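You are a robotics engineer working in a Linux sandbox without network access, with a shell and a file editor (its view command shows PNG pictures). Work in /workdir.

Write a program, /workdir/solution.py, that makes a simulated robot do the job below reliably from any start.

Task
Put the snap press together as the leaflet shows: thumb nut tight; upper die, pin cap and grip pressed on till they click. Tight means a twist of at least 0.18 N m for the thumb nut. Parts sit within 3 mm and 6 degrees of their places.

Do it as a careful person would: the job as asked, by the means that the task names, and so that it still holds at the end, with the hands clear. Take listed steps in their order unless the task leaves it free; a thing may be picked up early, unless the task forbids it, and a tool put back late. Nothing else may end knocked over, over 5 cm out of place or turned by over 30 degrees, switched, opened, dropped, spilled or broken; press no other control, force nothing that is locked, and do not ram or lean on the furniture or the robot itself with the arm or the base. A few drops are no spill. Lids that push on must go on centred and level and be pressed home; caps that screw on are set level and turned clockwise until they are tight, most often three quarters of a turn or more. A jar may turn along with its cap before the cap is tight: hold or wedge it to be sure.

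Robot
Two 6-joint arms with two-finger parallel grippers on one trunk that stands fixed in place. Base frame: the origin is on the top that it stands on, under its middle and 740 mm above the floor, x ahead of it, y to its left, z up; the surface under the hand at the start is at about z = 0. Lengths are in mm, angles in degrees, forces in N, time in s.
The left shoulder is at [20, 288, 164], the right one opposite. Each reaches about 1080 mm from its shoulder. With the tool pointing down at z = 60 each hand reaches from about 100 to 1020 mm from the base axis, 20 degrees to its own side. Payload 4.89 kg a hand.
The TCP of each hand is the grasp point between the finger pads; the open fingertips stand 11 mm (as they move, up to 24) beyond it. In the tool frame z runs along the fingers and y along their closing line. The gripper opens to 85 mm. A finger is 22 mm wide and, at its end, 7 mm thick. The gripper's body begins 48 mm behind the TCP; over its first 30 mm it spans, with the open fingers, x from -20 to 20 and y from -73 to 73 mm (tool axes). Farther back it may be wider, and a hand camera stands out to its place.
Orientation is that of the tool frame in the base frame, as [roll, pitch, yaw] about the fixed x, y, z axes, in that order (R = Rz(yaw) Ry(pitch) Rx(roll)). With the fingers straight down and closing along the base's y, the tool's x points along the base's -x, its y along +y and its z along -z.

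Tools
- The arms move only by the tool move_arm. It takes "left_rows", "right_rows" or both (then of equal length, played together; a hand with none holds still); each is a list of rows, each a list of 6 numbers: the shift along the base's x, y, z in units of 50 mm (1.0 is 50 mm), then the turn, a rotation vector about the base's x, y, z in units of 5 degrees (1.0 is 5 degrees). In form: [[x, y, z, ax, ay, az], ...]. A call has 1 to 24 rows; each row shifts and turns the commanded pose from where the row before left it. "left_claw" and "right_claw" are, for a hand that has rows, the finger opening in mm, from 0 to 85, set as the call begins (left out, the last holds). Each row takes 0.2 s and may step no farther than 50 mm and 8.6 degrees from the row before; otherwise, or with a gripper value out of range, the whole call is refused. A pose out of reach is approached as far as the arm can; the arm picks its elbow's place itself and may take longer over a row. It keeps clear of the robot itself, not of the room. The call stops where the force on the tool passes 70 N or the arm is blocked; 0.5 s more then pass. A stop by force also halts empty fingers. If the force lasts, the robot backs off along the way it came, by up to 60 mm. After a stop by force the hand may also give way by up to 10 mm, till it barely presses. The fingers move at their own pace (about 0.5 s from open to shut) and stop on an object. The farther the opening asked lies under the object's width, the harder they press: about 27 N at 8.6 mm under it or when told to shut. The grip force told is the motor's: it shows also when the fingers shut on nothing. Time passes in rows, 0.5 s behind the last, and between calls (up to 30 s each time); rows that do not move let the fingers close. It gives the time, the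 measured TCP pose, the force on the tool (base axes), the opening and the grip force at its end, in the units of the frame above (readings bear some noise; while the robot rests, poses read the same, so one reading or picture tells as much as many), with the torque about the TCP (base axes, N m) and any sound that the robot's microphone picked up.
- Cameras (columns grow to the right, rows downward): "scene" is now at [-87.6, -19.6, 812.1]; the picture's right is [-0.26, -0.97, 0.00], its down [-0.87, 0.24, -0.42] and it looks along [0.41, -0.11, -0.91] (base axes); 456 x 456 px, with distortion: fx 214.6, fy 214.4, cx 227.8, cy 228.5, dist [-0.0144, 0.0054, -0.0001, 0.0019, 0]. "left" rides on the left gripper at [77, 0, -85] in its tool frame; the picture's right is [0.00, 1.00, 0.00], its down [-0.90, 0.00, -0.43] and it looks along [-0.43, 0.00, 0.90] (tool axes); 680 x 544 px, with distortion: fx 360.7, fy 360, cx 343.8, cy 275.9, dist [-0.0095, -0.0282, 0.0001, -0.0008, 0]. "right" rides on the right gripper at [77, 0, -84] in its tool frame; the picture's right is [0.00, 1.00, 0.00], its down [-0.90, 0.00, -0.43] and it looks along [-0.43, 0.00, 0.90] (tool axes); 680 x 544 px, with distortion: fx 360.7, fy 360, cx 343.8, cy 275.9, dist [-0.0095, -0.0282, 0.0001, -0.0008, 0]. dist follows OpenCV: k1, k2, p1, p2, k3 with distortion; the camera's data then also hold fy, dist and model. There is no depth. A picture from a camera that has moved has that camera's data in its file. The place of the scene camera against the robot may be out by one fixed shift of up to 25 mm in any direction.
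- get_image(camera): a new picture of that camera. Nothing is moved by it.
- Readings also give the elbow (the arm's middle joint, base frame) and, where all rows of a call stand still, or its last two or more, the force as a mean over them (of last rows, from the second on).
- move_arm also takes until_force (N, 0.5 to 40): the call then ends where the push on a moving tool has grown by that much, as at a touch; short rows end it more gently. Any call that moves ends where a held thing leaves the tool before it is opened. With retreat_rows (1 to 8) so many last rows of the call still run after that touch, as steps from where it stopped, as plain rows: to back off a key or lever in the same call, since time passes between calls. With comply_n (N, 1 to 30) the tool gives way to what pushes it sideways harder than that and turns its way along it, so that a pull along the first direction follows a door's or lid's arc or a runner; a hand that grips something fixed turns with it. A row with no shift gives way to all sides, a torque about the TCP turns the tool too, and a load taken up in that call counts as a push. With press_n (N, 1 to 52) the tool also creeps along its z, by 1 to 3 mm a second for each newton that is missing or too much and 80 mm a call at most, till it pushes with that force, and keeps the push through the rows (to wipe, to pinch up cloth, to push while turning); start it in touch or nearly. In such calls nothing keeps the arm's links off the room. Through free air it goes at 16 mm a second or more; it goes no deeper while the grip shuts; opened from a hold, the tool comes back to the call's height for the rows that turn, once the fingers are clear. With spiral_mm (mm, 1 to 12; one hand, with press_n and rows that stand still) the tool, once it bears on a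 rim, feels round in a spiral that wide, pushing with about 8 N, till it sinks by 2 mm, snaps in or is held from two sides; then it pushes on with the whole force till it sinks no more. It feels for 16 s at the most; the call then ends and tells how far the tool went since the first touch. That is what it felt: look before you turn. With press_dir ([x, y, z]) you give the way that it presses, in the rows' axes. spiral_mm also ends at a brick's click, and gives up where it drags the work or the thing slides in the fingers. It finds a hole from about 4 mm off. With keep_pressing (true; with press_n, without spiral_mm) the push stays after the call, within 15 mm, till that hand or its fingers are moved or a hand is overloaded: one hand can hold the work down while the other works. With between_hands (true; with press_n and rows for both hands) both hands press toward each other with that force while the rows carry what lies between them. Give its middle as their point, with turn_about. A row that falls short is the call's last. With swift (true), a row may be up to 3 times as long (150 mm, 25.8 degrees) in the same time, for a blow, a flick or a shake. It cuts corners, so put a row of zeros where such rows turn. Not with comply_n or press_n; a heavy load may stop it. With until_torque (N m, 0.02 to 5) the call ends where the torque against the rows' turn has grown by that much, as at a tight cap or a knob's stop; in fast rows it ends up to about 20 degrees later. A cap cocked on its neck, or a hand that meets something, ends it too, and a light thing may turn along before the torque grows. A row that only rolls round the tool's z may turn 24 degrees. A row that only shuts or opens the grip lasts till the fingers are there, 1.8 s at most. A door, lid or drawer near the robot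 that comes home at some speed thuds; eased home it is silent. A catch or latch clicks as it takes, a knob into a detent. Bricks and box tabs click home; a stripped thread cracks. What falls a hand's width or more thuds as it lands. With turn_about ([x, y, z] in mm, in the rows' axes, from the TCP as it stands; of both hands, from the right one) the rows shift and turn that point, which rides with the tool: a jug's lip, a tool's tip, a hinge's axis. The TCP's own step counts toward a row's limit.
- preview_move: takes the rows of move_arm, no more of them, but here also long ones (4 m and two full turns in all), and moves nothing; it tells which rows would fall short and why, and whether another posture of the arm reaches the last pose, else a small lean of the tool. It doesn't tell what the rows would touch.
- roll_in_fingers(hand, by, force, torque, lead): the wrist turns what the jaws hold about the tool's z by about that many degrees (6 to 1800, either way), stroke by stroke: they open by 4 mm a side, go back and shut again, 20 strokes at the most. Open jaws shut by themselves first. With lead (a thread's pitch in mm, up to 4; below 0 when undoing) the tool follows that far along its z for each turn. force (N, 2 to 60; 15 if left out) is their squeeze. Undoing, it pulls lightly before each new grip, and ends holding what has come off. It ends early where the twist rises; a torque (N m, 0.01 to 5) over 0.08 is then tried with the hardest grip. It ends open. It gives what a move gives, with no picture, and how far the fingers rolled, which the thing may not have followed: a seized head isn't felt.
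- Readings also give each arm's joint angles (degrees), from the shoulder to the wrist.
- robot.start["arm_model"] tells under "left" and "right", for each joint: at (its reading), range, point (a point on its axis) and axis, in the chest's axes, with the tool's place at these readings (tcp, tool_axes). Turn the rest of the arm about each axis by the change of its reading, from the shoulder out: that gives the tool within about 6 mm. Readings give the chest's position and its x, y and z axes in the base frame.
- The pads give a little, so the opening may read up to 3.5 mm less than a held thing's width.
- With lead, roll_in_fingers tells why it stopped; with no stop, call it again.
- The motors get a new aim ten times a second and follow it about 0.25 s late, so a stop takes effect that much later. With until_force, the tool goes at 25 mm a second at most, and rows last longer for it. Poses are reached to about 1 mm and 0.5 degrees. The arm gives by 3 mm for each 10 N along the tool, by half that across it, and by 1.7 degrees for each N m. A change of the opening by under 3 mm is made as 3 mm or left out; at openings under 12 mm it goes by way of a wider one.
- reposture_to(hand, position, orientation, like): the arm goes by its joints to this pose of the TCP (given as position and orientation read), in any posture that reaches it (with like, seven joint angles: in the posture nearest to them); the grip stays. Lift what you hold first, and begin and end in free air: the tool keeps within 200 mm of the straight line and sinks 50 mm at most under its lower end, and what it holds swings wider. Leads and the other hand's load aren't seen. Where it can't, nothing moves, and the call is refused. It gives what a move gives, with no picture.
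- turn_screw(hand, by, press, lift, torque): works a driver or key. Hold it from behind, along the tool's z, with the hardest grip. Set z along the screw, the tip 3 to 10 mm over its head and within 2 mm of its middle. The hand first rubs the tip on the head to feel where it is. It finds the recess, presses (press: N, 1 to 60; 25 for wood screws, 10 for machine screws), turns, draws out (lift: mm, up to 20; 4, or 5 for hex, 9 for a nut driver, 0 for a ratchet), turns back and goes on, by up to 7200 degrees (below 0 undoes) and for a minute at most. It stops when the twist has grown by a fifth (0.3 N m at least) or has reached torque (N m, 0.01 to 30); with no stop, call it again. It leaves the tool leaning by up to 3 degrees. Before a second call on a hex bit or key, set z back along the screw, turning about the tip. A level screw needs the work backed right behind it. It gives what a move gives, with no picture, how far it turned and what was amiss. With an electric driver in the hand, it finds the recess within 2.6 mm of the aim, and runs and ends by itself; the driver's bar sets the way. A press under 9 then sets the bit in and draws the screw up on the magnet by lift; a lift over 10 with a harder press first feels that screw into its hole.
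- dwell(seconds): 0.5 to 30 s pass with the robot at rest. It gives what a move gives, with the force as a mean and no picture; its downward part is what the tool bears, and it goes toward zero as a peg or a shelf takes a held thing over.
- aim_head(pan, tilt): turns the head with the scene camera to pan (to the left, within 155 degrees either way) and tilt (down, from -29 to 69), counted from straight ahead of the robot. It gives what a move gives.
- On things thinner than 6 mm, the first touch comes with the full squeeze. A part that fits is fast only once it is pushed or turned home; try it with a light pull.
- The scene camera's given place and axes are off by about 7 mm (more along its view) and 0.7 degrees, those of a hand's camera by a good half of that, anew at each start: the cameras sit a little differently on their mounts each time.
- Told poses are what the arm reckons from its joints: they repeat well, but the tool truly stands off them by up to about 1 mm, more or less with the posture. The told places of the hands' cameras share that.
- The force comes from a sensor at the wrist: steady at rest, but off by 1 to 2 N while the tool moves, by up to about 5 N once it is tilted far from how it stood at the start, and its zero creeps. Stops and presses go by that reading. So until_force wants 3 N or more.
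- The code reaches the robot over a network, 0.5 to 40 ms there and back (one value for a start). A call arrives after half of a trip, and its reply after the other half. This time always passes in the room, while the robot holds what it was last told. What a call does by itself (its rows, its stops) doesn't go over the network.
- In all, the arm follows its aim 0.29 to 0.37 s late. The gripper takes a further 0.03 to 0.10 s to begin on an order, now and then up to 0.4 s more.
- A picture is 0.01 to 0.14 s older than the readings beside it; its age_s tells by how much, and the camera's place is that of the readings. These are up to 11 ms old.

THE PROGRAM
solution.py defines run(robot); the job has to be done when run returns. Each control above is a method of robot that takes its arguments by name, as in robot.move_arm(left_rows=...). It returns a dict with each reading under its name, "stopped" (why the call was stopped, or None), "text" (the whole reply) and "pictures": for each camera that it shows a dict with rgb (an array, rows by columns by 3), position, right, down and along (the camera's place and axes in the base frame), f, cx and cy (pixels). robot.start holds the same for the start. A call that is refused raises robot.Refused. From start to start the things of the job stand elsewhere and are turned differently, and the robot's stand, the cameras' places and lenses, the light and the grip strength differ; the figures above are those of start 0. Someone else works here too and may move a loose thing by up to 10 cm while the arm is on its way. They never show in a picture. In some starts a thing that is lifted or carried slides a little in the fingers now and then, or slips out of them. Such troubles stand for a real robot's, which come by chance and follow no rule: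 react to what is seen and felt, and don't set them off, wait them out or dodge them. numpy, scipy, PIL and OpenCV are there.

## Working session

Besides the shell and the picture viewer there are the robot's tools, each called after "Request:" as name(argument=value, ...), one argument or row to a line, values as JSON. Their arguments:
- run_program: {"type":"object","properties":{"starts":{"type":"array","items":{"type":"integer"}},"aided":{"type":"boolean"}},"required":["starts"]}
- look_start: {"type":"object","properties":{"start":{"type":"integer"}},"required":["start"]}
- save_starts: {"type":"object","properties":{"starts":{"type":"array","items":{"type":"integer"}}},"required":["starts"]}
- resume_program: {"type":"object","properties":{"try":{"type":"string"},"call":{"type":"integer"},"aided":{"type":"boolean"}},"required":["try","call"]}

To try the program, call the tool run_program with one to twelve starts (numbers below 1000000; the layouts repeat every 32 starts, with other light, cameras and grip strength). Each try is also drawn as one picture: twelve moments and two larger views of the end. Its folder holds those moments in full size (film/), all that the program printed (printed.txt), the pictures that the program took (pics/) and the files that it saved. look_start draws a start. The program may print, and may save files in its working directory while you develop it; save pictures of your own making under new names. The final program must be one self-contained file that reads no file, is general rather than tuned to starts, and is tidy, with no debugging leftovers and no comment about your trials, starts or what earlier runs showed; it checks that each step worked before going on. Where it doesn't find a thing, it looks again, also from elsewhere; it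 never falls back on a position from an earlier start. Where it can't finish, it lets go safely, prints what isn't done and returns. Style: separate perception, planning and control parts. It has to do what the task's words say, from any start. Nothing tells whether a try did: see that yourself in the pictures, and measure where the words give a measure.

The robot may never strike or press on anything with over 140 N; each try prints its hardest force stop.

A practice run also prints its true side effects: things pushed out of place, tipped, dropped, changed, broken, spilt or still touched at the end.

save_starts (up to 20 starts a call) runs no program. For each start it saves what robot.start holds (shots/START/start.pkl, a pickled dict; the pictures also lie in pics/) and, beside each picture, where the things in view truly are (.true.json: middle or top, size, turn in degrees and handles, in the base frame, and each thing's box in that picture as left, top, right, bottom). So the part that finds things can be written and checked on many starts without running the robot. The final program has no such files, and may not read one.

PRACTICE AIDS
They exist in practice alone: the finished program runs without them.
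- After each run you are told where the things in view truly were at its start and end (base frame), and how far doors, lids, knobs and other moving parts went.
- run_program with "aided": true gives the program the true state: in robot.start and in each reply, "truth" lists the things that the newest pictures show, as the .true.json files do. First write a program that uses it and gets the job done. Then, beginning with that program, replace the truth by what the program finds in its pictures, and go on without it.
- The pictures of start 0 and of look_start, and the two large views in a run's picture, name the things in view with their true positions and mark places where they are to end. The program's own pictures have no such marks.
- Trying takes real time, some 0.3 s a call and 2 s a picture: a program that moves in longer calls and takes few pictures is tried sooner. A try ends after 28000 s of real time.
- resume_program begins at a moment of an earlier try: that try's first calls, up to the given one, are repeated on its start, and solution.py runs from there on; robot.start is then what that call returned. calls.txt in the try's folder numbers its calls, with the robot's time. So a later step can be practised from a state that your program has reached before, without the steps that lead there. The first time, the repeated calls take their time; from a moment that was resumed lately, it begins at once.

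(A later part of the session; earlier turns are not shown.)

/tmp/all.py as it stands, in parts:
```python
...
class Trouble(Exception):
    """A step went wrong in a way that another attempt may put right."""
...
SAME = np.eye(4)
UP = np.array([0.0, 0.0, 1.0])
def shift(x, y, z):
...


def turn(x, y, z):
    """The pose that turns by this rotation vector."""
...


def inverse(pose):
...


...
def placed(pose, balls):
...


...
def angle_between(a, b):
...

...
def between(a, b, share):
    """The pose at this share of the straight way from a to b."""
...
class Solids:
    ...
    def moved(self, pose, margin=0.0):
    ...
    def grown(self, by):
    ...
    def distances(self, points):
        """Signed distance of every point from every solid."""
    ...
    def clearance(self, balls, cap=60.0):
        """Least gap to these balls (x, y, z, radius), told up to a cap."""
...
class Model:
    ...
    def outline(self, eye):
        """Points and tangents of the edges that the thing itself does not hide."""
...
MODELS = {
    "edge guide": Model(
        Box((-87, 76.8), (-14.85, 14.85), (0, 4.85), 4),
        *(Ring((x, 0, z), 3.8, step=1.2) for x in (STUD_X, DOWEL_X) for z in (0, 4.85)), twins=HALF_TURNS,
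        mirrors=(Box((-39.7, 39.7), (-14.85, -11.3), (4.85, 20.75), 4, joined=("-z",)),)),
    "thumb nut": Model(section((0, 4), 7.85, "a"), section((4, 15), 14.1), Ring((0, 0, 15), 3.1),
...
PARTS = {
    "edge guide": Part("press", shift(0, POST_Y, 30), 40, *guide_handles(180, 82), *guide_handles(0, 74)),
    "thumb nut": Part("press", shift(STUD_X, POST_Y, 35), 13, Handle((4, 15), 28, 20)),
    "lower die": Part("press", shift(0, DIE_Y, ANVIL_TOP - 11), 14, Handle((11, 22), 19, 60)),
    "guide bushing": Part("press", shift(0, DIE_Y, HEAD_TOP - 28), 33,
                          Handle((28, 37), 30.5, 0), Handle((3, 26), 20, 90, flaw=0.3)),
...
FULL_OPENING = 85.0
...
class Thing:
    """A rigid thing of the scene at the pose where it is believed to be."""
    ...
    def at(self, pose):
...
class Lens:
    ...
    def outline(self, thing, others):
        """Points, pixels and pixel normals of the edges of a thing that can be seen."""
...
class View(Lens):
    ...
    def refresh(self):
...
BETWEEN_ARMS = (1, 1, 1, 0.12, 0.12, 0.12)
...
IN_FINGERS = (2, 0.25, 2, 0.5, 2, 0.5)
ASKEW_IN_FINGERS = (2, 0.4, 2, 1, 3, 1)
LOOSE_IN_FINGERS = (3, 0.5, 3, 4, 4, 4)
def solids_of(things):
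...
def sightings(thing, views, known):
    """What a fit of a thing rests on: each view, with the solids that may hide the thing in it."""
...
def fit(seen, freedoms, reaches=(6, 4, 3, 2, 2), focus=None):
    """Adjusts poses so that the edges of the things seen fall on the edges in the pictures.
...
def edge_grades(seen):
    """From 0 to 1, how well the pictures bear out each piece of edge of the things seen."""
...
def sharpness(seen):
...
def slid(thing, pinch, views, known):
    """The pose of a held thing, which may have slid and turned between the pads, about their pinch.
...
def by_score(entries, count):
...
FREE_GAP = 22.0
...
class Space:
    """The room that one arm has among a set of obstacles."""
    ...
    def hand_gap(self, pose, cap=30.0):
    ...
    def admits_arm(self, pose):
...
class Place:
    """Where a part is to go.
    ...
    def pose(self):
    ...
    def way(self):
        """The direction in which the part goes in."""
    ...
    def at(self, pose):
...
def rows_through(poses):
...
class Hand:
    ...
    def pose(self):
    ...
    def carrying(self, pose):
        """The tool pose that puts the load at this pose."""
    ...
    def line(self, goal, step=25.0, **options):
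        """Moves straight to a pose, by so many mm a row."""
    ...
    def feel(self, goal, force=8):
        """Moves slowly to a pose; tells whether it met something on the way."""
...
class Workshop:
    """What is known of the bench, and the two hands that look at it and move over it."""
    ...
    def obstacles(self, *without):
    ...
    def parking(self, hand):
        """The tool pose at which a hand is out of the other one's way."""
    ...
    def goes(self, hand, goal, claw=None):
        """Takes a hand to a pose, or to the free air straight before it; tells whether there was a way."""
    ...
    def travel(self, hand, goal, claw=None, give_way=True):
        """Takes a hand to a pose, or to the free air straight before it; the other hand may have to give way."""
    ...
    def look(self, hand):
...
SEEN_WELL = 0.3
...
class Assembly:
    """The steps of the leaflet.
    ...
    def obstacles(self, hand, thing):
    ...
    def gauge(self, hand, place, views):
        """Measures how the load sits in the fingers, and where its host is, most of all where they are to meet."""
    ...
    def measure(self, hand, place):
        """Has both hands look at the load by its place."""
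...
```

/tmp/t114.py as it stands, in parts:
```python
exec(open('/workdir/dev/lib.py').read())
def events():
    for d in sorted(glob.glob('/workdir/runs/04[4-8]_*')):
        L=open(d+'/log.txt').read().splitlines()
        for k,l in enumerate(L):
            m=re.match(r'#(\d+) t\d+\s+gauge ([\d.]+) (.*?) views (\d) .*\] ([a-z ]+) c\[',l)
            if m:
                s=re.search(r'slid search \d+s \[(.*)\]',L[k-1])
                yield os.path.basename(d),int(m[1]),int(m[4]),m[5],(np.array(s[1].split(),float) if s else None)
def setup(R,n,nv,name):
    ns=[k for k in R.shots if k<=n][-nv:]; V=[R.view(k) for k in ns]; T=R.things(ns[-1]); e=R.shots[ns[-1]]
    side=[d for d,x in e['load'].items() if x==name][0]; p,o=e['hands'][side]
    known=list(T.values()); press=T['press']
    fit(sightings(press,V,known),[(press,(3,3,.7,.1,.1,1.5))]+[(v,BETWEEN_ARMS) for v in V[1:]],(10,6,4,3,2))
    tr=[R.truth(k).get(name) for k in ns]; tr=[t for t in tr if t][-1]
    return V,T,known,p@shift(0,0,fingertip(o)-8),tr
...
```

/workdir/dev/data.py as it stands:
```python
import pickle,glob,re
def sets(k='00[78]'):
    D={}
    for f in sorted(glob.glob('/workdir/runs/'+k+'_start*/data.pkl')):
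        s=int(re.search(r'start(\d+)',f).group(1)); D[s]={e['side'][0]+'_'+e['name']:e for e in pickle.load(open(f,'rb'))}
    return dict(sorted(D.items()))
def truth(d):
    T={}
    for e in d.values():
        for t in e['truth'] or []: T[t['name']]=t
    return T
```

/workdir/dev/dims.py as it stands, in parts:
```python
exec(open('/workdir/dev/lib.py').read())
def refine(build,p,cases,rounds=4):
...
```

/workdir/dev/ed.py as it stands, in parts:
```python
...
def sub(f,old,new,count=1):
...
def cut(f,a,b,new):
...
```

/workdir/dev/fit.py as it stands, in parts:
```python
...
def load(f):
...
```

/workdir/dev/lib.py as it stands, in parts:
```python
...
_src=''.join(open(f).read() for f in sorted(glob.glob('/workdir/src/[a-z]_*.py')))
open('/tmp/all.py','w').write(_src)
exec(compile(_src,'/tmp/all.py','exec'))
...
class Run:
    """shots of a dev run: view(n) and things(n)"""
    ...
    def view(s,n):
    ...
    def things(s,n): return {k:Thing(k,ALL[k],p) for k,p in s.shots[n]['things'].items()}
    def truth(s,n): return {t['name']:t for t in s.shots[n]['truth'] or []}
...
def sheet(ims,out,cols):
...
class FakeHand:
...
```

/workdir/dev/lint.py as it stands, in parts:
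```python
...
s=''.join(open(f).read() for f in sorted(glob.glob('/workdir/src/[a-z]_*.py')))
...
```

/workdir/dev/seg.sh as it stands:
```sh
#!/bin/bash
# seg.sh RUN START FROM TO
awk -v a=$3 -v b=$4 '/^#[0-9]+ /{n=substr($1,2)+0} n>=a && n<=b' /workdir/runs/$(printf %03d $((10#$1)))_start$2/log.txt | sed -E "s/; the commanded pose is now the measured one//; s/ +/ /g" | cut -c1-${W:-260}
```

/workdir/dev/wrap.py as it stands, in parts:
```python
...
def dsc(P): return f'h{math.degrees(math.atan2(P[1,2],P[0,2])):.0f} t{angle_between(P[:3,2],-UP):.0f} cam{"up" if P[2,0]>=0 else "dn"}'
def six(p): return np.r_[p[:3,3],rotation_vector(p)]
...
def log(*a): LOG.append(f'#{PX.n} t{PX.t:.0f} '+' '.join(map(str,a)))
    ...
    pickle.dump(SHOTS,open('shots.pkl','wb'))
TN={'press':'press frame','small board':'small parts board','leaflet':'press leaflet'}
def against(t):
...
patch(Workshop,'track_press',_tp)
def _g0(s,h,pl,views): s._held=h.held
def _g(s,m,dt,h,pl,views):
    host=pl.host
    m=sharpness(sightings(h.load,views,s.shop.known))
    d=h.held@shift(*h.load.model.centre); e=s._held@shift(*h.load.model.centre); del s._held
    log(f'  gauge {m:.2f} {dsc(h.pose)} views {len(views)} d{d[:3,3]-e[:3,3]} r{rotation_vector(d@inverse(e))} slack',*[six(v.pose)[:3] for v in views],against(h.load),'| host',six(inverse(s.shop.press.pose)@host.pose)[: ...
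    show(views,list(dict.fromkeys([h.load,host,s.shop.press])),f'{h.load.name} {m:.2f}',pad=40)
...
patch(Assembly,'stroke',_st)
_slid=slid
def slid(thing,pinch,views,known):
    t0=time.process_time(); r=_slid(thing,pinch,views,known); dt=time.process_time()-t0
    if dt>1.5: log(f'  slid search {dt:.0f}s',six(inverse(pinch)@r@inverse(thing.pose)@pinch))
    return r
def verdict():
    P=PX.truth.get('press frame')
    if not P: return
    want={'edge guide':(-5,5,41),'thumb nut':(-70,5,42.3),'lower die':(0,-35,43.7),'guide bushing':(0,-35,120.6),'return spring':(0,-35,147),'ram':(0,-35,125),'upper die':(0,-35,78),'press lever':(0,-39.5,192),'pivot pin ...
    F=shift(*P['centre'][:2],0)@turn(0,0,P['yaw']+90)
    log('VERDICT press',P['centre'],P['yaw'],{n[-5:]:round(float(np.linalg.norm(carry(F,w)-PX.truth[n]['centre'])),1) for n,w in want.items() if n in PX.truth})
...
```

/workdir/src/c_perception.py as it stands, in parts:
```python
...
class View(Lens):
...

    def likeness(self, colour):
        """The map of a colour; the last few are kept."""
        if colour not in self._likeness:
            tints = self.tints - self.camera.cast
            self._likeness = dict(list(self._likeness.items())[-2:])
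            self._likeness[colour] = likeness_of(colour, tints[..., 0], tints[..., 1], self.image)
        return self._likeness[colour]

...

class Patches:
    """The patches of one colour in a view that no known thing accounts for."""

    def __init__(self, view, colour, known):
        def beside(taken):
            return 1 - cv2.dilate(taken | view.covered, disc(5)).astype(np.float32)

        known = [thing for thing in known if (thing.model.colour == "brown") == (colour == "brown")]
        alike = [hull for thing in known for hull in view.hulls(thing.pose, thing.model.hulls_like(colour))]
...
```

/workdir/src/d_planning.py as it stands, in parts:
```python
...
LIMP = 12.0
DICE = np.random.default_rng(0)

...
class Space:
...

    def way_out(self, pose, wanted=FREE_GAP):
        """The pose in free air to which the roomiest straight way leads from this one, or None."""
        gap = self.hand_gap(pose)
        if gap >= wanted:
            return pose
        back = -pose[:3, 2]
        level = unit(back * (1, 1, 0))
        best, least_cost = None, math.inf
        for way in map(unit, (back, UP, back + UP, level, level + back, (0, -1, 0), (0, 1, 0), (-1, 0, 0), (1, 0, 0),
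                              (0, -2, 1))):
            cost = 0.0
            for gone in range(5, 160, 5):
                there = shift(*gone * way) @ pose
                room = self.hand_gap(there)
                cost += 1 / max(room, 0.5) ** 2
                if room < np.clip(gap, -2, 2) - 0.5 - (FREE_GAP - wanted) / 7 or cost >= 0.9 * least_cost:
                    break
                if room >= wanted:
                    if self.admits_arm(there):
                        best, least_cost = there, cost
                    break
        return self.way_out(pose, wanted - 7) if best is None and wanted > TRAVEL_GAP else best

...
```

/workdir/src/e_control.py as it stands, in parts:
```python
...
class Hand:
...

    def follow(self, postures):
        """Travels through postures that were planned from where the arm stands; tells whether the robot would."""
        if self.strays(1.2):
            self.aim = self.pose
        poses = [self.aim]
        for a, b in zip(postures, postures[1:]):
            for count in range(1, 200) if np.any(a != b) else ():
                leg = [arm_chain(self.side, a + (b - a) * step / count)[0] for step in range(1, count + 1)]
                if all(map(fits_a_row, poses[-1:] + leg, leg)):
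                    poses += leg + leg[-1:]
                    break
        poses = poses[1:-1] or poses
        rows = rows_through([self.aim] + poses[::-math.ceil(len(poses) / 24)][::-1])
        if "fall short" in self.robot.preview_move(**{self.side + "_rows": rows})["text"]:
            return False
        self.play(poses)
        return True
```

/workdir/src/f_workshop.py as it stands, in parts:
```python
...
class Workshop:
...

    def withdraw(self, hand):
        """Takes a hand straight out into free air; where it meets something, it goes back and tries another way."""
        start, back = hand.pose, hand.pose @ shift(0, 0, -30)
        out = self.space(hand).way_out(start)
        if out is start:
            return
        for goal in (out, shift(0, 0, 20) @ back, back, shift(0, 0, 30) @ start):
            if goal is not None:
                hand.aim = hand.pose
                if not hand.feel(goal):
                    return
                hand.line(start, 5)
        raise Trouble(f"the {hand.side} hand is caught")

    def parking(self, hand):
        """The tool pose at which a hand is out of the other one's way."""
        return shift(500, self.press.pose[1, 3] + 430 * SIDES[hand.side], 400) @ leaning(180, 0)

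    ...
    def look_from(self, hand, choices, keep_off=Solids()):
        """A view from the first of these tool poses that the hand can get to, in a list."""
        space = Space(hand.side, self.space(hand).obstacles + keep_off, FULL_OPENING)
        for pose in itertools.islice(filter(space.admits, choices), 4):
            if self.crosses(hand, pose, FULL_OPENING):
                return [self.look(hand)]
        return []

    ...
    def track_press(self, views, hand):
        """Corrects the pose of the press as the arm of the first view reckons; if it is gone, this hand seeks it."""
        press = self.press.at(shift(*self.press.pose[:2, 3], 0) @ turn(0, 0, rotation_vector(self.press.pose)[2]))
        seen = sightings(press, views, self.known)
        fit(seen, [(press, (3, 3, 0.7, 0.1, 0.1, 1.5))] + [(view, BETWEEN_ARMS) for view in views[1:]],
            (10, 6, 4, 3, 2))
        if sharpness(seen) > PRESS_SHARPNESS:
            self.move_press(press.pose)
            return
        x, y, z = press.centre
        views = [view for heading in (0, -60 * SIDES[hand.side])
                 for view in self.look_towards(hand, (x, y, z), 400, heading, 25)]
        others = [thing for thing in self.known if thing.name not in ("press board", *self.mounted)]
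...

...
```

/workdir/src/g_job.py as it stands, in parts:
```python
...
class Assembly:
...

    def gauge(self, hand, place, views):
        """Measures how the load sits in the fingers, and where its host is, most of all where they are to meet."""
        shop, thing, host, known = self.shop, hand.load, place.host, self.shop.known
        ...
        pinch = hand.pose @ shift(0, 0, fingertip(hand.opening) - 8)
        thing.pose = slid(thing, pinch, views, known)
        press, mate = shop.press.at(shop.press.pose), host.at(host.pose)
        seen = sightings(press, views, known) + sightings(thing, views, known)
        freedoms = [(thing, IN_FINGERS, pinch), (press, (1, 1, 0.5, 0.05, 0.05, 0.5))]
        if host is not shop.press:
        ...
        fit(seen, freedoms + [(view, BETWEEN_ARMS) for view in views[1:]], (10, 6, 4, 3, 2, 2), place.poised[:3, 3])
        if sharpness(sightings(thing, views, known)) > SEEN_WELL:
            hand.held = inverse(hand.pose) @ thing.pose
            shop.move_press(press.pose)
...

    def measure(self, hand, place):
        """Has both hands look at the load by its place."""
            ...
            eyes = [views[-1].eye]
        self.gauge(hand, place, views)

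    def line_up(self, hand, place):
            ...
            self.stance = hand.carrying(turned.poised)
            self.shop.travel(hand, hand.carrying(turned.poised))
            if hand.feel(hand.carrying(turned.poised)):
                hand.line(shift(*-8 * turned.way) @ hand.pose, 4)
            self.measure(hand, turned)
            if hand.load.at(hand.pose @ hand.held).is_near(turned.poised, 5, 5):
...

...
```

```bash
cd /workdir; W=420 dev/seg.sh 048 242 525 632 | cut -c1-420; W=420 dev/seg.sh 048 228 735 835
```

```text
#536 t1012 press [0.41, 0.38, 0.44] [330.45 29.91 -0.18 -0.02 0.04 -0.13] [329.0, 30.0, 98.0]
#536 t1012 gauge 0.39 h-160 t56 camup views 3 d[ 0.19 -0.23 -2.2 ] r[ 0.08 1.45 -0.09] slack [0. 0. 0.] [-1.36 -0.73 0.55] [ 0.74 -0.17 1.54] upper die c[330.85 -5.64 70.69] ax[-0.03 -0.02 -1. ] err[ 1.85 0.36 -0.31] tilt 179 | host [ -0.08 -35.04 80.09]
#541 t1021 [move_arm] {'until_force': 18.502671267528306} r:p[284.9 -18.1 155.4] F[-2.5 0.5 0. ] T[ 0.01 -0.28 -0.11] o0.0 g29.2 stop=stopped in row 4 (right hand): the held thing left the tool 
#542 t1022 TROUBLE upper die : the part has slipped out of the fingers @ ['step', 'mount', 'press_home', 'brace', 'travel', 'goes', 'withdraw', 'feel', 'line', 'play', 'drive'] l:[350.3 2.2 74.4] h-160 t54 camup o13.6 F[ 0.2 -0.9 0.5] r:[284.9 -18.1 155.4] h15 t45 camdn o0.0 F[-2.3 0.5 0.3]
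#542 t1022 == state trouble
#552 t1036 press [0.51] [329.58 29.49 -0.2 -0. -0. -0.15] [329.0, 30.0, 98.0]
#558 t1051 [move_arm] {'until_force': 4} l:p[268.8 210.2 36.8] F[ 0.4 -2.2 -1.1] T[ 0.44 -0.02 0.15] o13.6 g41.8 stop=stopped in row 11 (left hand): ASKED 
#558 t1051 slide left -0.05 F[ 0.4 -2.2 -1.1] off [ 0.81 -0.64 -0.05 0.06 -0.05 -0.08]
#569 t1062 search 0.66 upper die c[275.29 216.11 14.24] ax[0.02 1. 0.02] err[ 1.29 1.11 -0.76] tilt 90 2s
#569 t1062 plan left w14 to small board[266.14 210.3 16.45] tip r3.0 h9.0 pick h88 t11 camup fringe 0 30 30s
#574 t1100 follow 0.43 d[-1.17 -1.93 0.49] upper die c[274.12 214.19 14.73] ax[0.02 1. 0.02] err[ 0.12 -0.81 -0.27] tilt 90
#580 t1107 follow 0.47 d[-0.03 -0.21 -0.17] upper die c[274.09 213.98 14.56] ax[0.02 1. 0.01] err[ 0.09 -1.02 -0.44] tilt 90
#583 t1112 picked upper die opening 13.6 cpu 1s
#583 t1112 == state picked upper die
#586 t1117 [move_arm] {'until_force': 4} l:p[269.8 213.9 35.3] F[-0.6 -0.5 0.2] T[ 0.09 -0.12 0.05] o13.6 g41.9 stop=stopped in row 11 (left hand): ASKED 
#586 t1117 slide left -1.57 F[-0.6 -0.5 0.2] off [ 0.16 0.01 -1.57 -0.41 0.07 -0. ]
#597 t1129 search 0.64 upper die c[272.82 216.58 16. ] ax[ 0.69 0.73 -0.01] err[ 0.82 -0.42 1. ] tilt 90 1s
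#597 t1129 plan left w14 to seat tip r2.9 h15.7 pick h53 t35 camdn fringe 0 30 8s
#602 t1142 follow 0.49 d[ 0.57 -0.35 -0.47] upper die c[273.39 216.23 15.53] ax[0.69 0.72 0. ] err[ 1.39 -0.77 0.53] tilt 90
#606 t1147 follow 0.51 d[ 0.39 0.04 -0.37] upper die c[273.78 216.26 15.16] ax[0.7 0.71 0. ] err[ 1.78 -0.74 0.16] tilt 90
#609 t1152 picked upper die opening 13.6 cpu 0s
#609 t1152 == state picked upper die
#623 t1176 press [0.41, 0.4, 0.45] [330.74 29.88 -0.33 -0.03 0.02 -0.08] [329.0, 30.0, 98.0]
#623 t1176 slid search 2s [-0.74 -0.12 -1.11 0.06 -0.16 -0.06]
#623 t1176 gauge 0.40 h-160 t56 camup views 3 d[-0.73 -0.26 -1.2 ] r[ 0.12 0.2 -0.08] slack [0. 0. 0.] [-1.29 -0.93 0.45] [ 0.71 -0.04 1.5 ] upper die c[331.11 -5.1 69.24] ax[-0.01 -0.02 -1. ] err[ 1.11 -0.1 -0.76] tilt 179 | host [ 0.37 -34.97 80.3 ]
#626 t1183 [move_arm] {'until_force': 18.810776292563915} r:p[285.3 -17.1 154.3] F[-2.1 -0.4 0. ] T[ 0.13 -0.26 0.02] o0.0 g33.6 stop=stopped in row 4 (right hand): the held thing left the tool 
#627 t1184 TROUBLE upper die : the part has slipped out of the fingers @ ['step', 'mount', 'press_home', 'brace', 'travel', 'goes', 'withdraw', 'feel', 'line', 'play', 'drive'] l:[351.1 2.5 76. ] h-160 t55 camup o13.6 F[ 0.6 -0.5 -0.2] r:[285. -17.3 154.4] h15 t45 camdn o0.0 F[-2.2 -0.4 0.1]
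#627 t1184 == state trouble
#757 t1356 search 0.47 press c[328.64 41.55 106.65] ax[ 0. -0. 1.] err[-0.36 11.55 8.65] tilt 0 4s
#757 t1356 TROUBLE lever grip : the press has been moved @ ['step', 'mount', 'line_up', 'measure', 'gauge', 'track_press'] l:[288.4 110.4 398.4] h-59 t10 camdn o85.2 F[-0.6 0.5 0.3] r:[ 342.9 -118.8 226.9] h-126 t80 camup o23.2 F[ 0.2 -3.3 0.4]
#757 t1356 == state trouble
#764 t1367 press [0.4] [328.75 30.3 -0.45 0.01 -0. 0.52] [329.0, 30.0, 98.0]
#785 t1386 search 0.46 press c[328.74 41.61 106.65] ax[ 0. -0. 1.] err[-0.26 11.61 8.65] tilt 0 3s
#785 t1386 TROUBLE lever grip : the press has been moved @ ['step', 'mount', 'line_up', 'measure', 'gauge', 'track_press'] l:[289.6 109.1 398.8] h-60 t10 camdn o85.2 F[-0.8 0.2 0.1] r:[ 343.4 -119.8 226.2] h-126 t80 camup o23.2 F[-0.2 -3.1 -0.6]
#785 t1386 == state trouble
#792 t1396 press [0.4] [328.66 30.12 -0.32 0.01 -0. 0.53] [329.0, 30.0, 98.0]
#795 t1404 slide left -1.78 F[-1.3 0.5 0.4] off [ 0.1 0.05 -1.78 0.04 -0.06 -0.07]
#806 t1416 search 0.73 lever grip c[ 266.03 -243.57 19.44] ax[-0.72 0.7 0.03] err[-1.97 0.43 -0.56] tilt 89 3s
#806 t1416 plan right w23 to seat tip r5.0 h49.1 pick h-44 t28 camdn fringe 0 30 2s
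#811 t1424 follow 0.55 d[ 0.37 0.23 -0.15] lever grip c[ 266.4 -243.34 19.29] ax[-0.72 0.7 0.02] err[-1.6 0.66 -0.71] tilt 89
#814 t1428 follow 0.55 d[ 0.1 -0.02 0.32] lever grip c[ 266.51 -243.36 19.61] ax[-0.72 0.7 0.03] err[-1.49 0.64 -0.39] tilt 89
#817 t1432 picked lever grip opening 24.8 cpu 0s
#817 t1432 == state picked lever grip
#831 t1452 press [0.46, 0.63, 0.39] [328.65 30.56 0.08 0. 0.01 0.9 ] [329.0, 30.0, 98.0]
#831 t1452 slid search 2s [-2.82 0.7 1.45 -0.92 2.37 -1.59]
#831 t1452 gauge 0.48 h91 t5 camdn views 3 d[-2.89 0.82 0.68] r[-0.46 0.13 -0.86] slack [0. 0. 0.] [ 0.34 -0.06 -0.09] [-1.14 0.07 -1.17] lever grip c[ 329.62 -131.2 219.84] ax[ 0.03 -0.91 0.42] err[-0.38 0.8 0.84] tilt 66 | host [ -0.57 29.62 180.38]
```

```bash
cd /workdir; cat > /tmp/t117.py <<'E'
exec(open('/workdir/dev/lib.py').read())
R=Run(sys.argv[1]); ns=[int(a) for a in sys.argv[3:]]
print([n for n in R.shots if ns[0]-30<n<ns[-1]+30])
ims=[]
ns=[n for n in R.shots if ns[0]<=n<=ns[-1]]
for n in ns:
    v=R.view(n); T=R.things(n); p=T['press']; known=list(T.values())
    fit(sightings(p,[v],known),[(v,(2,2,2,.2,.2,.2))],(10,6,4,3,2))
    im=(255*np.clip(v.image,0,1)**.75).astype(np.uint8).copy()
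    for q in v.outline(p,solids_of(t for t in known if t is not p))[1]:
        x,y=np.round(q).astype(int); im[y-1:y+1,x-1:x+1]=(255,0,255)
    cv2.putText(im,f'{n}{v.side} {sharpness(sightings(p,[v],known)):.2f} n{len(edge_grades(sightings(p,[v],known)))}',(5,20),0,.7,(0,255,255),2); ims.append(im)
sheet(ims,sys.argv[2],2)
E
OMP_NUM_THREADS=1 python3 /tmp/t117.py 048_start228 /tmp/o.png 730 750
```

```text
[703, 705, 711, 717, 721, 726, 731, 740, 745, 749, 753, 757, 764, 769, 773, 777]
```

View /tmp/o.png

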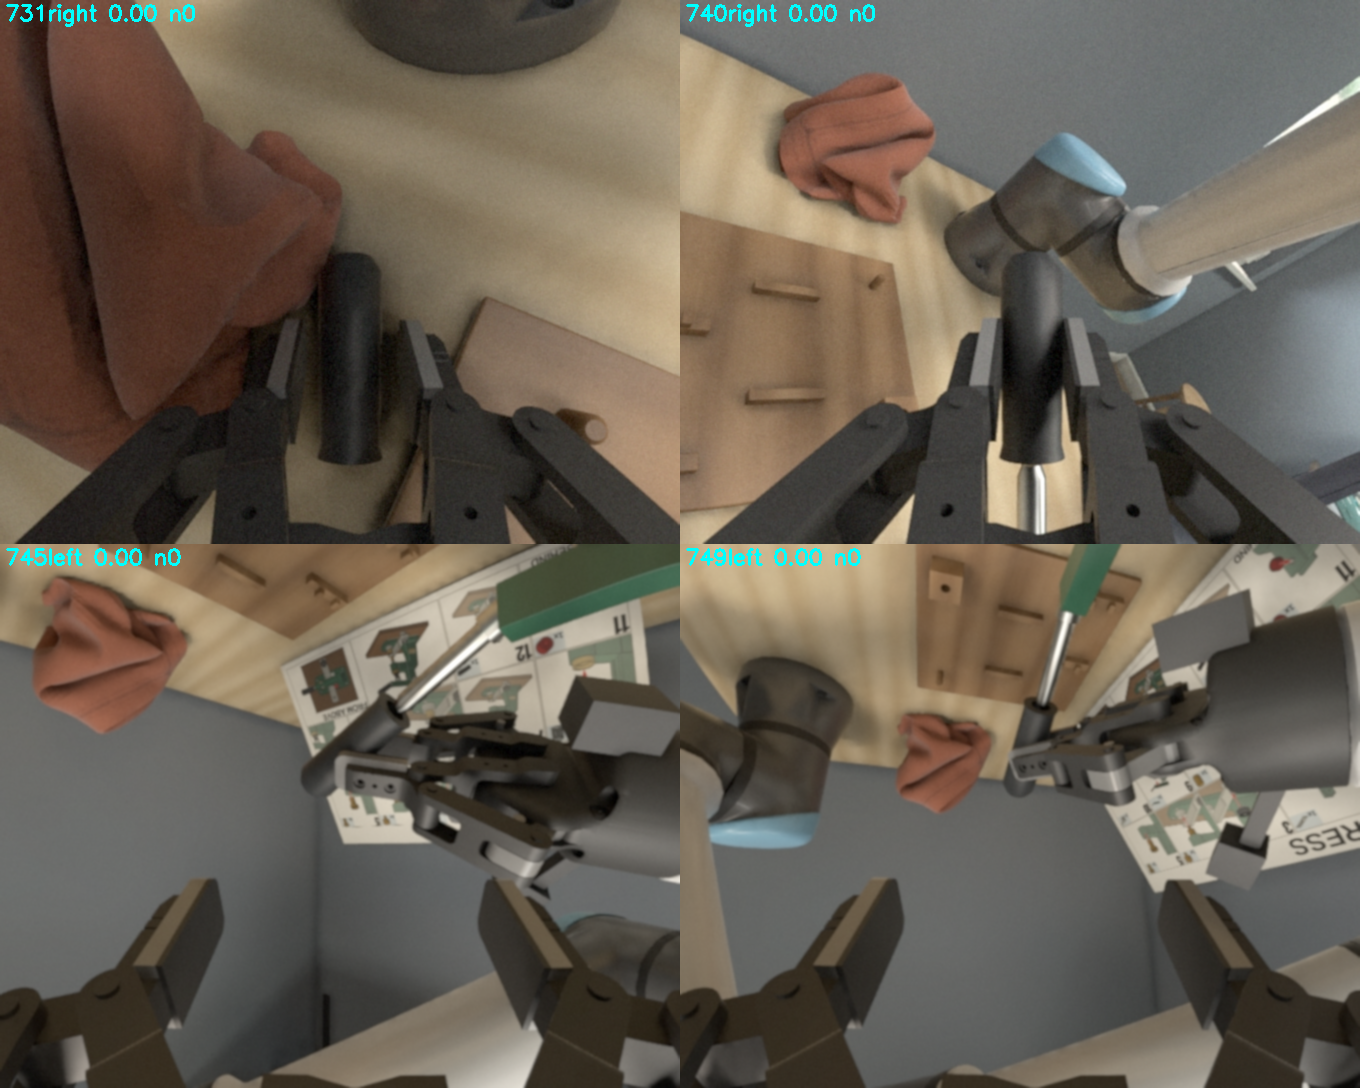

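```bash
cd /workdir; cp -r src /tmp/src_bak11; cat > /tmp/e50.py <<'E'
exec(open('/workdir/dev/ed.py').read())
# --- slip search with slack between the arms and a least amount of evidence
cut(C,'def slid(','class Patches:','''def follow_slip(thing, pinch, seen):
    """Corrects the pose of a held thing, which may have slid and turned between the pads, about their pinch.

    The first sighting is the hand's own; the views of the others are corrected too.
    A pose is graded by all the edges that speak for it, so that it gains nothing by being hidden.
    """
    count = len(edge_grades(seen)) + 5

    def tried(x, z, angle, spreads):
        guess = thing.at(pinch @ shift(x, 0, z) @ turn(0, angle, 0) @ inverse(pinch) @ thing.pose)
        anew = [(copy.copy(view), guess, others) for view, _, others in seen]
        fit(anew, [(guess, spreads, pinch)] + [(view, BETWEEN_ARMS) for view, _, _ in anew[1:]], (8, 6, 4, 3, 2))
        grades = np.array(edge_grades(anew))
        sunk = -seen[-1][2].grown(-2).clearance(guess.balls, 0)
        return 0.25 + (grades - 0.25).sum() / max(count, len(grades)) - 0.03 * sunk, anew

    grade, found = tried(0, 0, 0, IN_FINGERS)
    for doubtful, gain, slips in (
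            (0.55, 0.05, itertools.product((-6, 0, 6), (-6, 0, 6), (-16, -8, 0, 8, 16), [ASKEW_IN_FINGERS])),
            (0.38, 0.12, itertools.product((-8, 0, 8), (-8, 0, 8), range(-48, 49, 12), [LOOSE_IN_FINGERS]))):
        if grade < doubtful:
            (best, other), = by_score(itertools.starmap(tried, slips), 1)
            if best > max(grade, 0.3) + max(gain, 10 / count):
                grade, found = best, other
    for (view, _, _), (corrected, guess, _) in zip(seen, found):
        view.pose, thing.pose = corrected.pose, guess.pose
        view.refresh()


''')
sub(C,'''    def likeness(self, colour):''','''    def carried_to(self, pose):
        """This view of the hand's own load, as if it had been taken with the tool at another pose."""
        view, move = copy.copy(self), pose @ inverse(self.pads.pose)
        view.told, view.hand_solids = move @ self.told, self.hand_solids.moved(move)
        view.refresh()
        return view

    def likeness(self, colour):''')
sub(G,'''    def gauge(self, hand, place, views):
        """Measures how the load sits in the fingers, and where its host is, most of all where they are to meet."""''',
'''    def gauge(self, hand, place, views, on_the_way):
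        """Measures how the load sits in the fingers, and where its host is, most of all where they are to meet.

        The first view is the hand's own; if that shows little of the load, the one taken on the way stands in.
        """''')
sub(G,'''        thing.pose = slid(thing, pinch, views, known)
        press, mate = shop.press.at(shop.press.pose), host.at(host.pose)
        seen = sightings(press, views, known) + sightings(thing, views, known)
''','''        load, earlier = sightings(thing, views, known), sightings(thing, [on_the_way.carried_to(hand.pose)], [])
        if len(edge_grades(earlier)) > 1.5 * len(edge_grades(load[:1])):
            load[:1] = earlier
        follow_slip(thing, pinch, load)
        press, mate = shop.press.at(shop.press.pose), host.at(host.pose)
        seen = sightings(press, views, known) + load
''')
sub(G,'if sharpness(sightings(thing, views, known)) > SEEN_WELL:\n            hand.held','if sharpness(load) > SEEN_WELL:\n            hand.held')
sub(G,'def measure(self, hand, place):','def measure(self, hand, place, on_the_way):')
sub(G,'self.gauge(hand, place, views)','self.gauge(hand, place, views, on_the_way)')
sub(G,'''            self.shop.travel(hand, hand.carrying(turned.poised))
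''','''            self.shop.travel(hand, hand.carrying(turned.poised))
            on_the_way = self.shop.look(hand)
''')
sub(G,'self.measure(hand, turned)','self.measure(hand, turned, on_the_way)')
# --- the press out of the frame is no news
sub(F,'''        seen = sightings(press, views, self.known)
        fit(seen, [(press, (3, 3''','''        seen = sightings(press, views, self.known)
        if len(edge_grades(seen)) < 20:
            return
        fit(seen, [(press, (3, 3''')
# --- nothing between the open fingers at a viewpoint
sub(F,'space = Space(hand.side, self.space(hand).obstacles + keep_off, FULL_OPENING)','space = Space(hand.side, self.space(hand).obstacles + keep_off, FULL_OPENING, load=BETWEEN_FINGERS)')
sub(D,'DICE = np','BETWEEN_FINGERS = np.array([(0, y, z, 10) for y in (-24, 0, 24) for z in (-25, -5, 14)], float)\nDICE = np')
# --- withdrawing
sub(D,'''    def way_out(self, pose, wanted=FREE_GAP):
        """The pose in free air to which the roomiest straight way leads from this one, or None."""''',
'''    def eased(self, pose):
        """This space, with all that the hand seems to be sunk into at a pose shrunk till it hardly is."""
        balls, space = placed(pose, self.balls), copy.copy(self)
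        gaps = (self.obstacles.distances(balls[:, :3]) - balls[:, 3]).min(1)
        space.obstacles = self.obstacles.moved(SAME, np.maximum(-2 - gaps, 0))
        return space

    def way_out(self, pose, is_open=lambda end: True, wanted=FREE_GAP):
        """The pose in free air to which the roomiest straight and open way leads from this one, or None."""''')
sub(D,'if self.admits_arm(there):','if self.admits_arm(there) and is_open(there):')
sub(D,'self.way_out(pose, wanted - 7)','self.way_out(pose, is_open, wanted - 7)')
cut(F,'    def withdraw(self, hand):','    def parking(','''    def way_out(self, hand):
        return self.space(hand).eased(hand.pose).way_out(hand.pose, hand.reaches)

    def withdraw(self, hand):
        """Takes a hand straight out into free air; where it meets something, it goes back and tries another way.

        If it has no way out, the other hand leaves first, unless that one holds a part.
        """
        other, out = self.other(hand), self.way_out(hand)
        if out is None and not other.load and self.way_out(other) is not None:
            self.goes(other, self.parking(other))
            out = self.way_out(hand)
        start, back = hand.pose, hand.pose @ shift(0, 0, -30)
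        if out is not None and np.allclose(out, start):
            return
        for goal in (out, shift(0, 0, 20) @ back, back, shift(0, 0, 30) @ start):
            if goal is not None and (goal is out or hand.reaches(goal)):
                hand.aim = hand.pose
                if not hand.feel(goal):
                    return
                hand.line(start, 5)
        raise Trouble(f"the {hand.side} hand is caught")

''')
sub(E,'''        poses = poses[1:-1] or poses
        rows = rows_through([self.aim] + poses[::-math.ceil(len(poses) / 24)][::-1])
        if "fall short" in self.robot.preview_move(**{self.side + "_rows": rows})["text"]:
            return False
''','''        poses = poses[1:-1] or poses
        if not self.would_follow(poses):
            return False
''')
sub(E,'''    def follow(self, postures):''','''    def would_follow(self, poses):
        """Whether the robot would take the hand through these poses; it keeps its arms clear of itself."""
        rows = rows_through([self.aim] + poses[::-math.ceil(len(poses) / 24)][::-1])
        return "fall short" not in self.robot.preview_move(**{self.side + "_rows": rows})["text"]

    def reaches(self, goal):
        return self.would_follow([between(self.aim, goal, share / 8) for share in range(1, 9)])

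    def follow(self, postures):''')
# dev wrapper
sub(W,'def _g0(s,h,pl,views):','def _g0(s,h,pl,views,otw):')
sub(W,'def _g(s,m,dt,h,pl,views):','def _g(s,m,dt,h,pl,views,otw):')
cut(W,'_slid=slid','def verdict','''_slid=follow_slip
def follow_slip(thing,pinch,seen):
    t0=time.process_time(); p=thing.pose; _slid(thing,pinch,seen); dt=time.process_time()-t0
    log(f'  slid search {dt:.0f}s',six(inverse(pinch)@thing.pose@inverse(p)@pinch),'early' if not len(seen[0][2].rows) else '',[len(edge_grades([q])) for q in seen],f'{sharpness(seen):.2f}')
_wo=Workshop.way_out
def _way_out(s,h):
    r=_wo(s,h)
    if r is None: log('  NO WAY OUT',h.side,h.pose[:3,3],dsc(h.pose),f'gap {s.space(h).hand_gap(h.pose):.1f}')
    return r
Workshop.way_out=_way_out
''')
E
python3 /tmp/e50.py; python3 dev/lint.py; grep -n "slid\b" src/*; cat dev/ed.py
```

```text
unused ['run']
local unused contour {'eye'}
src/c_perception.py:369:    """Corrects the pose of a held thing, which may have slid and turned between the pads, about their pinch.
import re
def sub(f,old,new,count=1):
    s=open(f).read(); assert old in s,(f,old[:60]); open(f,'w').write(s.replace(old,new,count))
def cut(f,a,b,new):
    s=open(f).read(); i=s.index(a); j=s.index(b,i+1) if b else len(s); open(f,'w').write(s[:i]+new+s[j:])
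A,B,C,D,E,F,G=(f'/workdir/src/{n}.py' for n in('a_geometry','b_models','c_perception','d_planning','e_control','f_workshop','g_job'))
W='/workdir/dev/wrap.py'
```

```bash
cd /workdir; cat > /tmp/e51.py <<'E'
exec(open('/workdir/dev/ed.py').read())
sub(C,'''    def carried_to(self, pose):
        """This view of the hand's own load, as if it had been taken with the tool at another pose."""
        view, move = copy.copy(self), pose @ inverse(self.pads.pose)
        view.told, view.hand_solids = move @ self.told, self.hand_solids.moved(move)
        view.refresh()
        return view
''','''    def carried_to(self, pose, load, others):
        """The sighting of the hand's own load in this view, as if all had been carried along to another tool pose."""
        view, move = copy.copy(self), pose @ inverse(self.pads.pose)
        view.told, view.hand_solids = move @ self.told, self.hand_solids.moved(move)
        view.refresh()
        return view, load, others.moved(move)
''')
sub(G,'''        load, earlier = sightings(thing, views, known), sightings(thing, [on_the_way.carried_to(hand.pose)], [])
        if len(edge_grades(earlier)) > 1.5 * len(edge_grades(load[:1])):
            load[:1] = earlier
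''','''        load = sightings(thing, views, known)
        earlier = on_the_way.carried_to(hand.pose, *load[0][1:])
        if len(edge_grades([earlier])) > 1.5 * len(edge_grades(load[:1])):
            load[0] = earlier
''')
sub(W,"'early' if not len(seen[0][2].rows) else ''","'early' if seen[0][2] is not seen[-1][2] else ''")
E
python3 /tmp/e51.py
cat > /tmp/t118.py <<'E'
import sys
lib=open('/workdir/dev/lib.py').read()
if sys.argv[1]=='old': lib=lib.replace("/workdir/src/","/tmp/src_bak11/").replace('/tmp/all.py','/tmp/all_old.py')
exec(lib)
exec('def events'+open('/tmp/t114.py').read().split('def events')[1].split('def setup')[0])
out=[]; runs={}
TN={'press':'press frame'}
for run,n,nv,name,s in events():
    if run.endswith('217'): continue
    if run not in runs: runs={run:Run(run)}
    R=runs[run]; ns=[k for k in R.shots if k<=n][-nv:]; V=[R.view(k) for k in ns]; T=R.things(ns[-1]); e=R.shots[ns[-1]]
    side=[d for d,x in e['load'].items() if x==name][0]
    shop=Workshop.__new__(Workshop); shop.things=T; shop.mounted=list(PARTS)[:list(PARTS).index(name)]
    shop.hands={d:FakeHand(d,*q) for d,q in e['hands'].items()}; h=shop.hands[side]; h.load=T[name]; h.held=inverse(h.pose)@T[name].pose
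    job=Assembly(shop); part=PARTS[name]; host=T[part.host]; place=Place(host,part.seat,part.seat[:3,2]*part.lead)
    tr={}
    for k in ns: tr.update(R.truth(k))
    try: job.gauge(h,place,V,*([] if sys.argv[1]=='old' else [V[0]]))
    except Exception as x: print(run,n,name,repr(x)); continue
    shop.known
    out.append(dict(run=run,n=n,name=name,load=T[name].pose,host=host.pose,press=T['press'].pose,truth=tr,sharp=sharpness(sightings(T[name],V,shop.known))))
pickle.dump(out,open(f'/tmp/gauge_{sys.argv[1]}.pkl','wb'))
E
export OMP_NUM_THREADS=1; (python3 /tmp/t118.py old > /tmp/s0.txt 2>&1 &  sleep 3; python3 /tmp/t118.py new > /tmp/s1.txt 2>&1; wait); cat /tmp/s0.txt /tmp/s1.txt
```

```text
Still running in the background as job /tmp/bash_jobs.1000/5f4b4118542c (pid 21430).
```

```bash
cd /workdir; cat /tmp/s0.txt /tmp/s1.txt; cat > /tmp/t119.py <<'E'
exec(open('/workdir/dev/lib.py').read())
O,N=({(r['run'],r['n']):r for r in pickle.load(open(f'/tmp/gauge_{k}.pkl','rb'))} for k in('old','new'))
def rel(r):
    name=r['name']; t=Thing(name,MODELS[name],r['load']); tr=r['truth']
    hn=PARTS[name].host
    if hn=='press': hc=r['press'][:3,3]+(0,0,98); ht=tr['press frame']['centre']
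    elif hn not in tr: return None
    else: hc=Thing(hn,MODELS[hn],r['host']).centre; ht=tr[hn]['centre']
    if name not in tr: return None
    a=angle_between(r['load'][:3,2],UP); tt=tr[name]['tilt']
    return np.r_[(t.centre-hc)-(np.array(tr[name]['centre'])-ht),min(abs(a-tt),abs(180-a-tt))]
for name in PARTS:
    K=[k for k in O if k in N and O[k]['name']==name and rel(O[k]) is not None]
    res=[]
    for X in(O,N):
        E=np.array([rel(X[k]) for k in K]); E-=np.median(E,0)*(1,1,1,name=='press lever'); res.append(E)
    print(name,len(K),*['| rms %s max %.1f sharp %.3f'%(np.sqrt((E**2).mean(0)),np.linalg.norm(E[:,:3],axis=1).max(),np.mean([X[k]['sharp'] for k in K])) for E,X in zip(res,(O,N))])
    for k,a,b in zip(K,*res):
        if name not in('press lever','edge guide') and (max(np.linalg.norm(a[:3]),np.linalg.norm(b[:3]))>2.6 or max(a[3],b[3])>5): print('     ',k,a,b,'%.2f %.2f'%(O[k]['sharp'],N[k]['sharp']))
E
python3 /tmp/t119.py
```

```text
edge guide 39 | rms [0.38 0.33 0.31 0.66] max 1.0 sharp 0.635 | rms [0.4  0.5  0.52 0.67] max 3.4 sharp 0.624
thumb nut 40 | rms [1.12 0.5  1.22 2.5 ] max 10.2 sharp 0.610 | rms [0.35 0.36 0.38 1.22] max 1.1 sharp 0.613
      ('048_start224', 517) [-6.73  2.27 -7.37 13.86] [0.26 0.28 0.68 1.49] 0.53 0.63
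lower die 43 | rms [0.75 1.6  2.6  4.18] max 12.6 sharp 0.512 | rms [0.68 0.77 1.1  2.46] max 8.2 sharp 0.504
      ('044_start114', 318) [-1.39  5.95  7.71 15.5 ] [ 0.68  0.02 -0.19  1.1 ] 0.41 0.35
      ('048_start218', 303) [ 2.09 -6.43 -5.34 15.24] [-0.73  0.07 -0.66  0.25] 0.42 0.24
      ('048_start218', 317) [ 1.42 -4.41 -6.85 14.83] [ 1.41 -4.43 -6.78 14.83] 0.27 0.27
      ('048_start249', 316) [-0.03 -2.84 12.3   5.07] [-1.09  0.24  0.5   1.71] 0.44 0.38
guide bushing 37 | rms [0.38 0.4  0.3  0.39] max 0.9 sharp 0.594 | rms [0.38 0.38 0.3  0.37] max 1.0 sharp 0.594
return spring 46 | rms [0.69 0.57 0.44 2.89] max 2.5 sharp 0.490 | rms [0.46 0.5  0.42 1.45] max 1.4 sharp 0.485
      ('047_start212', 401) [-2.32  0.03  0.93 11.19] [-0.46 -0.63  0.79  0.11] 0.45 0.39
      ('047_start212', 435) [-1.98  1.44  0.21 10.85] [ 0.09  0.63 -0.01  0.43] 0.42 0.39
      ('047_start212', 475) [-1.47  1.44 -0.17  8.5 ] [ 0.09  0.77 -0.19  1.39] 0.45 0.39
ram 36 | rms [0.46 0.48 0.4  0.4 ] max 1.3 sharp 0.584 | rms [0.45 0.48 0.39 0.4 ] max 1.3 sharp 0.585
upper die 40 | rms [0.84 0.52 0.48 0.72] max 4.2 sharp 0.474 | rms [0.83 0.51 0.45 0.67] max 3.7 sharp 0.477
      ('048_start237', 568) [-3.43 -1.36 -1.97  0.36] [-3.09 -1.2  -1.72  0.33] 0.42 0.47
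press lever 38 | rms [0.47 0.5  0.37 0.45] max 1.5 sharp 0.599 | rms [0.47 0.5  0.38 0.43] max 1.5 sharp 0.605
pivot pin 38 | rms [0.48 0.42 0.41 0.95] max 1.3 sharp 0.547 | rms [0.48 0.48 0.49 0.93] max 2.1 sharp 0.546
pin cap 36 | rms [0.47 0.66 0.51 1.02] max 2.2 sharp 0.571 | rms [0.5  0.95 0.73 0.9 ] max 3.8 sharp 0.567
      ('048_start228', 686) [ 0.75 -0.46 -0.44  2.02] [ 1.49 -2.79 -2.08  1.25] 0.48 0.46
lever grip 46 | rms [1.1  1.   0.65 1.24] max 4.5 sharp 0.599 | rms [0.94 0.62 0.54 0.77] max 4.2 sharp 0.613
      ('047_start208', 927) [-2.46 -2.86 -0.81  2.52] [-1.14 -0.42  0.76  0.52] 0.42 0.57
      ('047_start208', 961) [-2.72 -2.49  0.31  3.  ] [-1.51 -0.24  0.85  0.01] 0.43 0.57
      ('047_start208', 976) [-2.5  -3.18 -1.98  5.44] [-0.41 -0.72  0.51  0.43] 0.42 0.60
      ('048_start218', 863) [-3.25  1.89  2.1   0.09] [-3.16  1.86  1.96  0.03] 0.43 0.43
      ('048_start218', 899) [-1.54  2.41  1.69  0.07] [-1.5   1.46  0.84  0.43] 0.42 0.51
      ('048_start218', 914) [-2.23  1.37  1.25  0.22] [-2.52  0.74  1.22  0.71] 0.43 0.52
```

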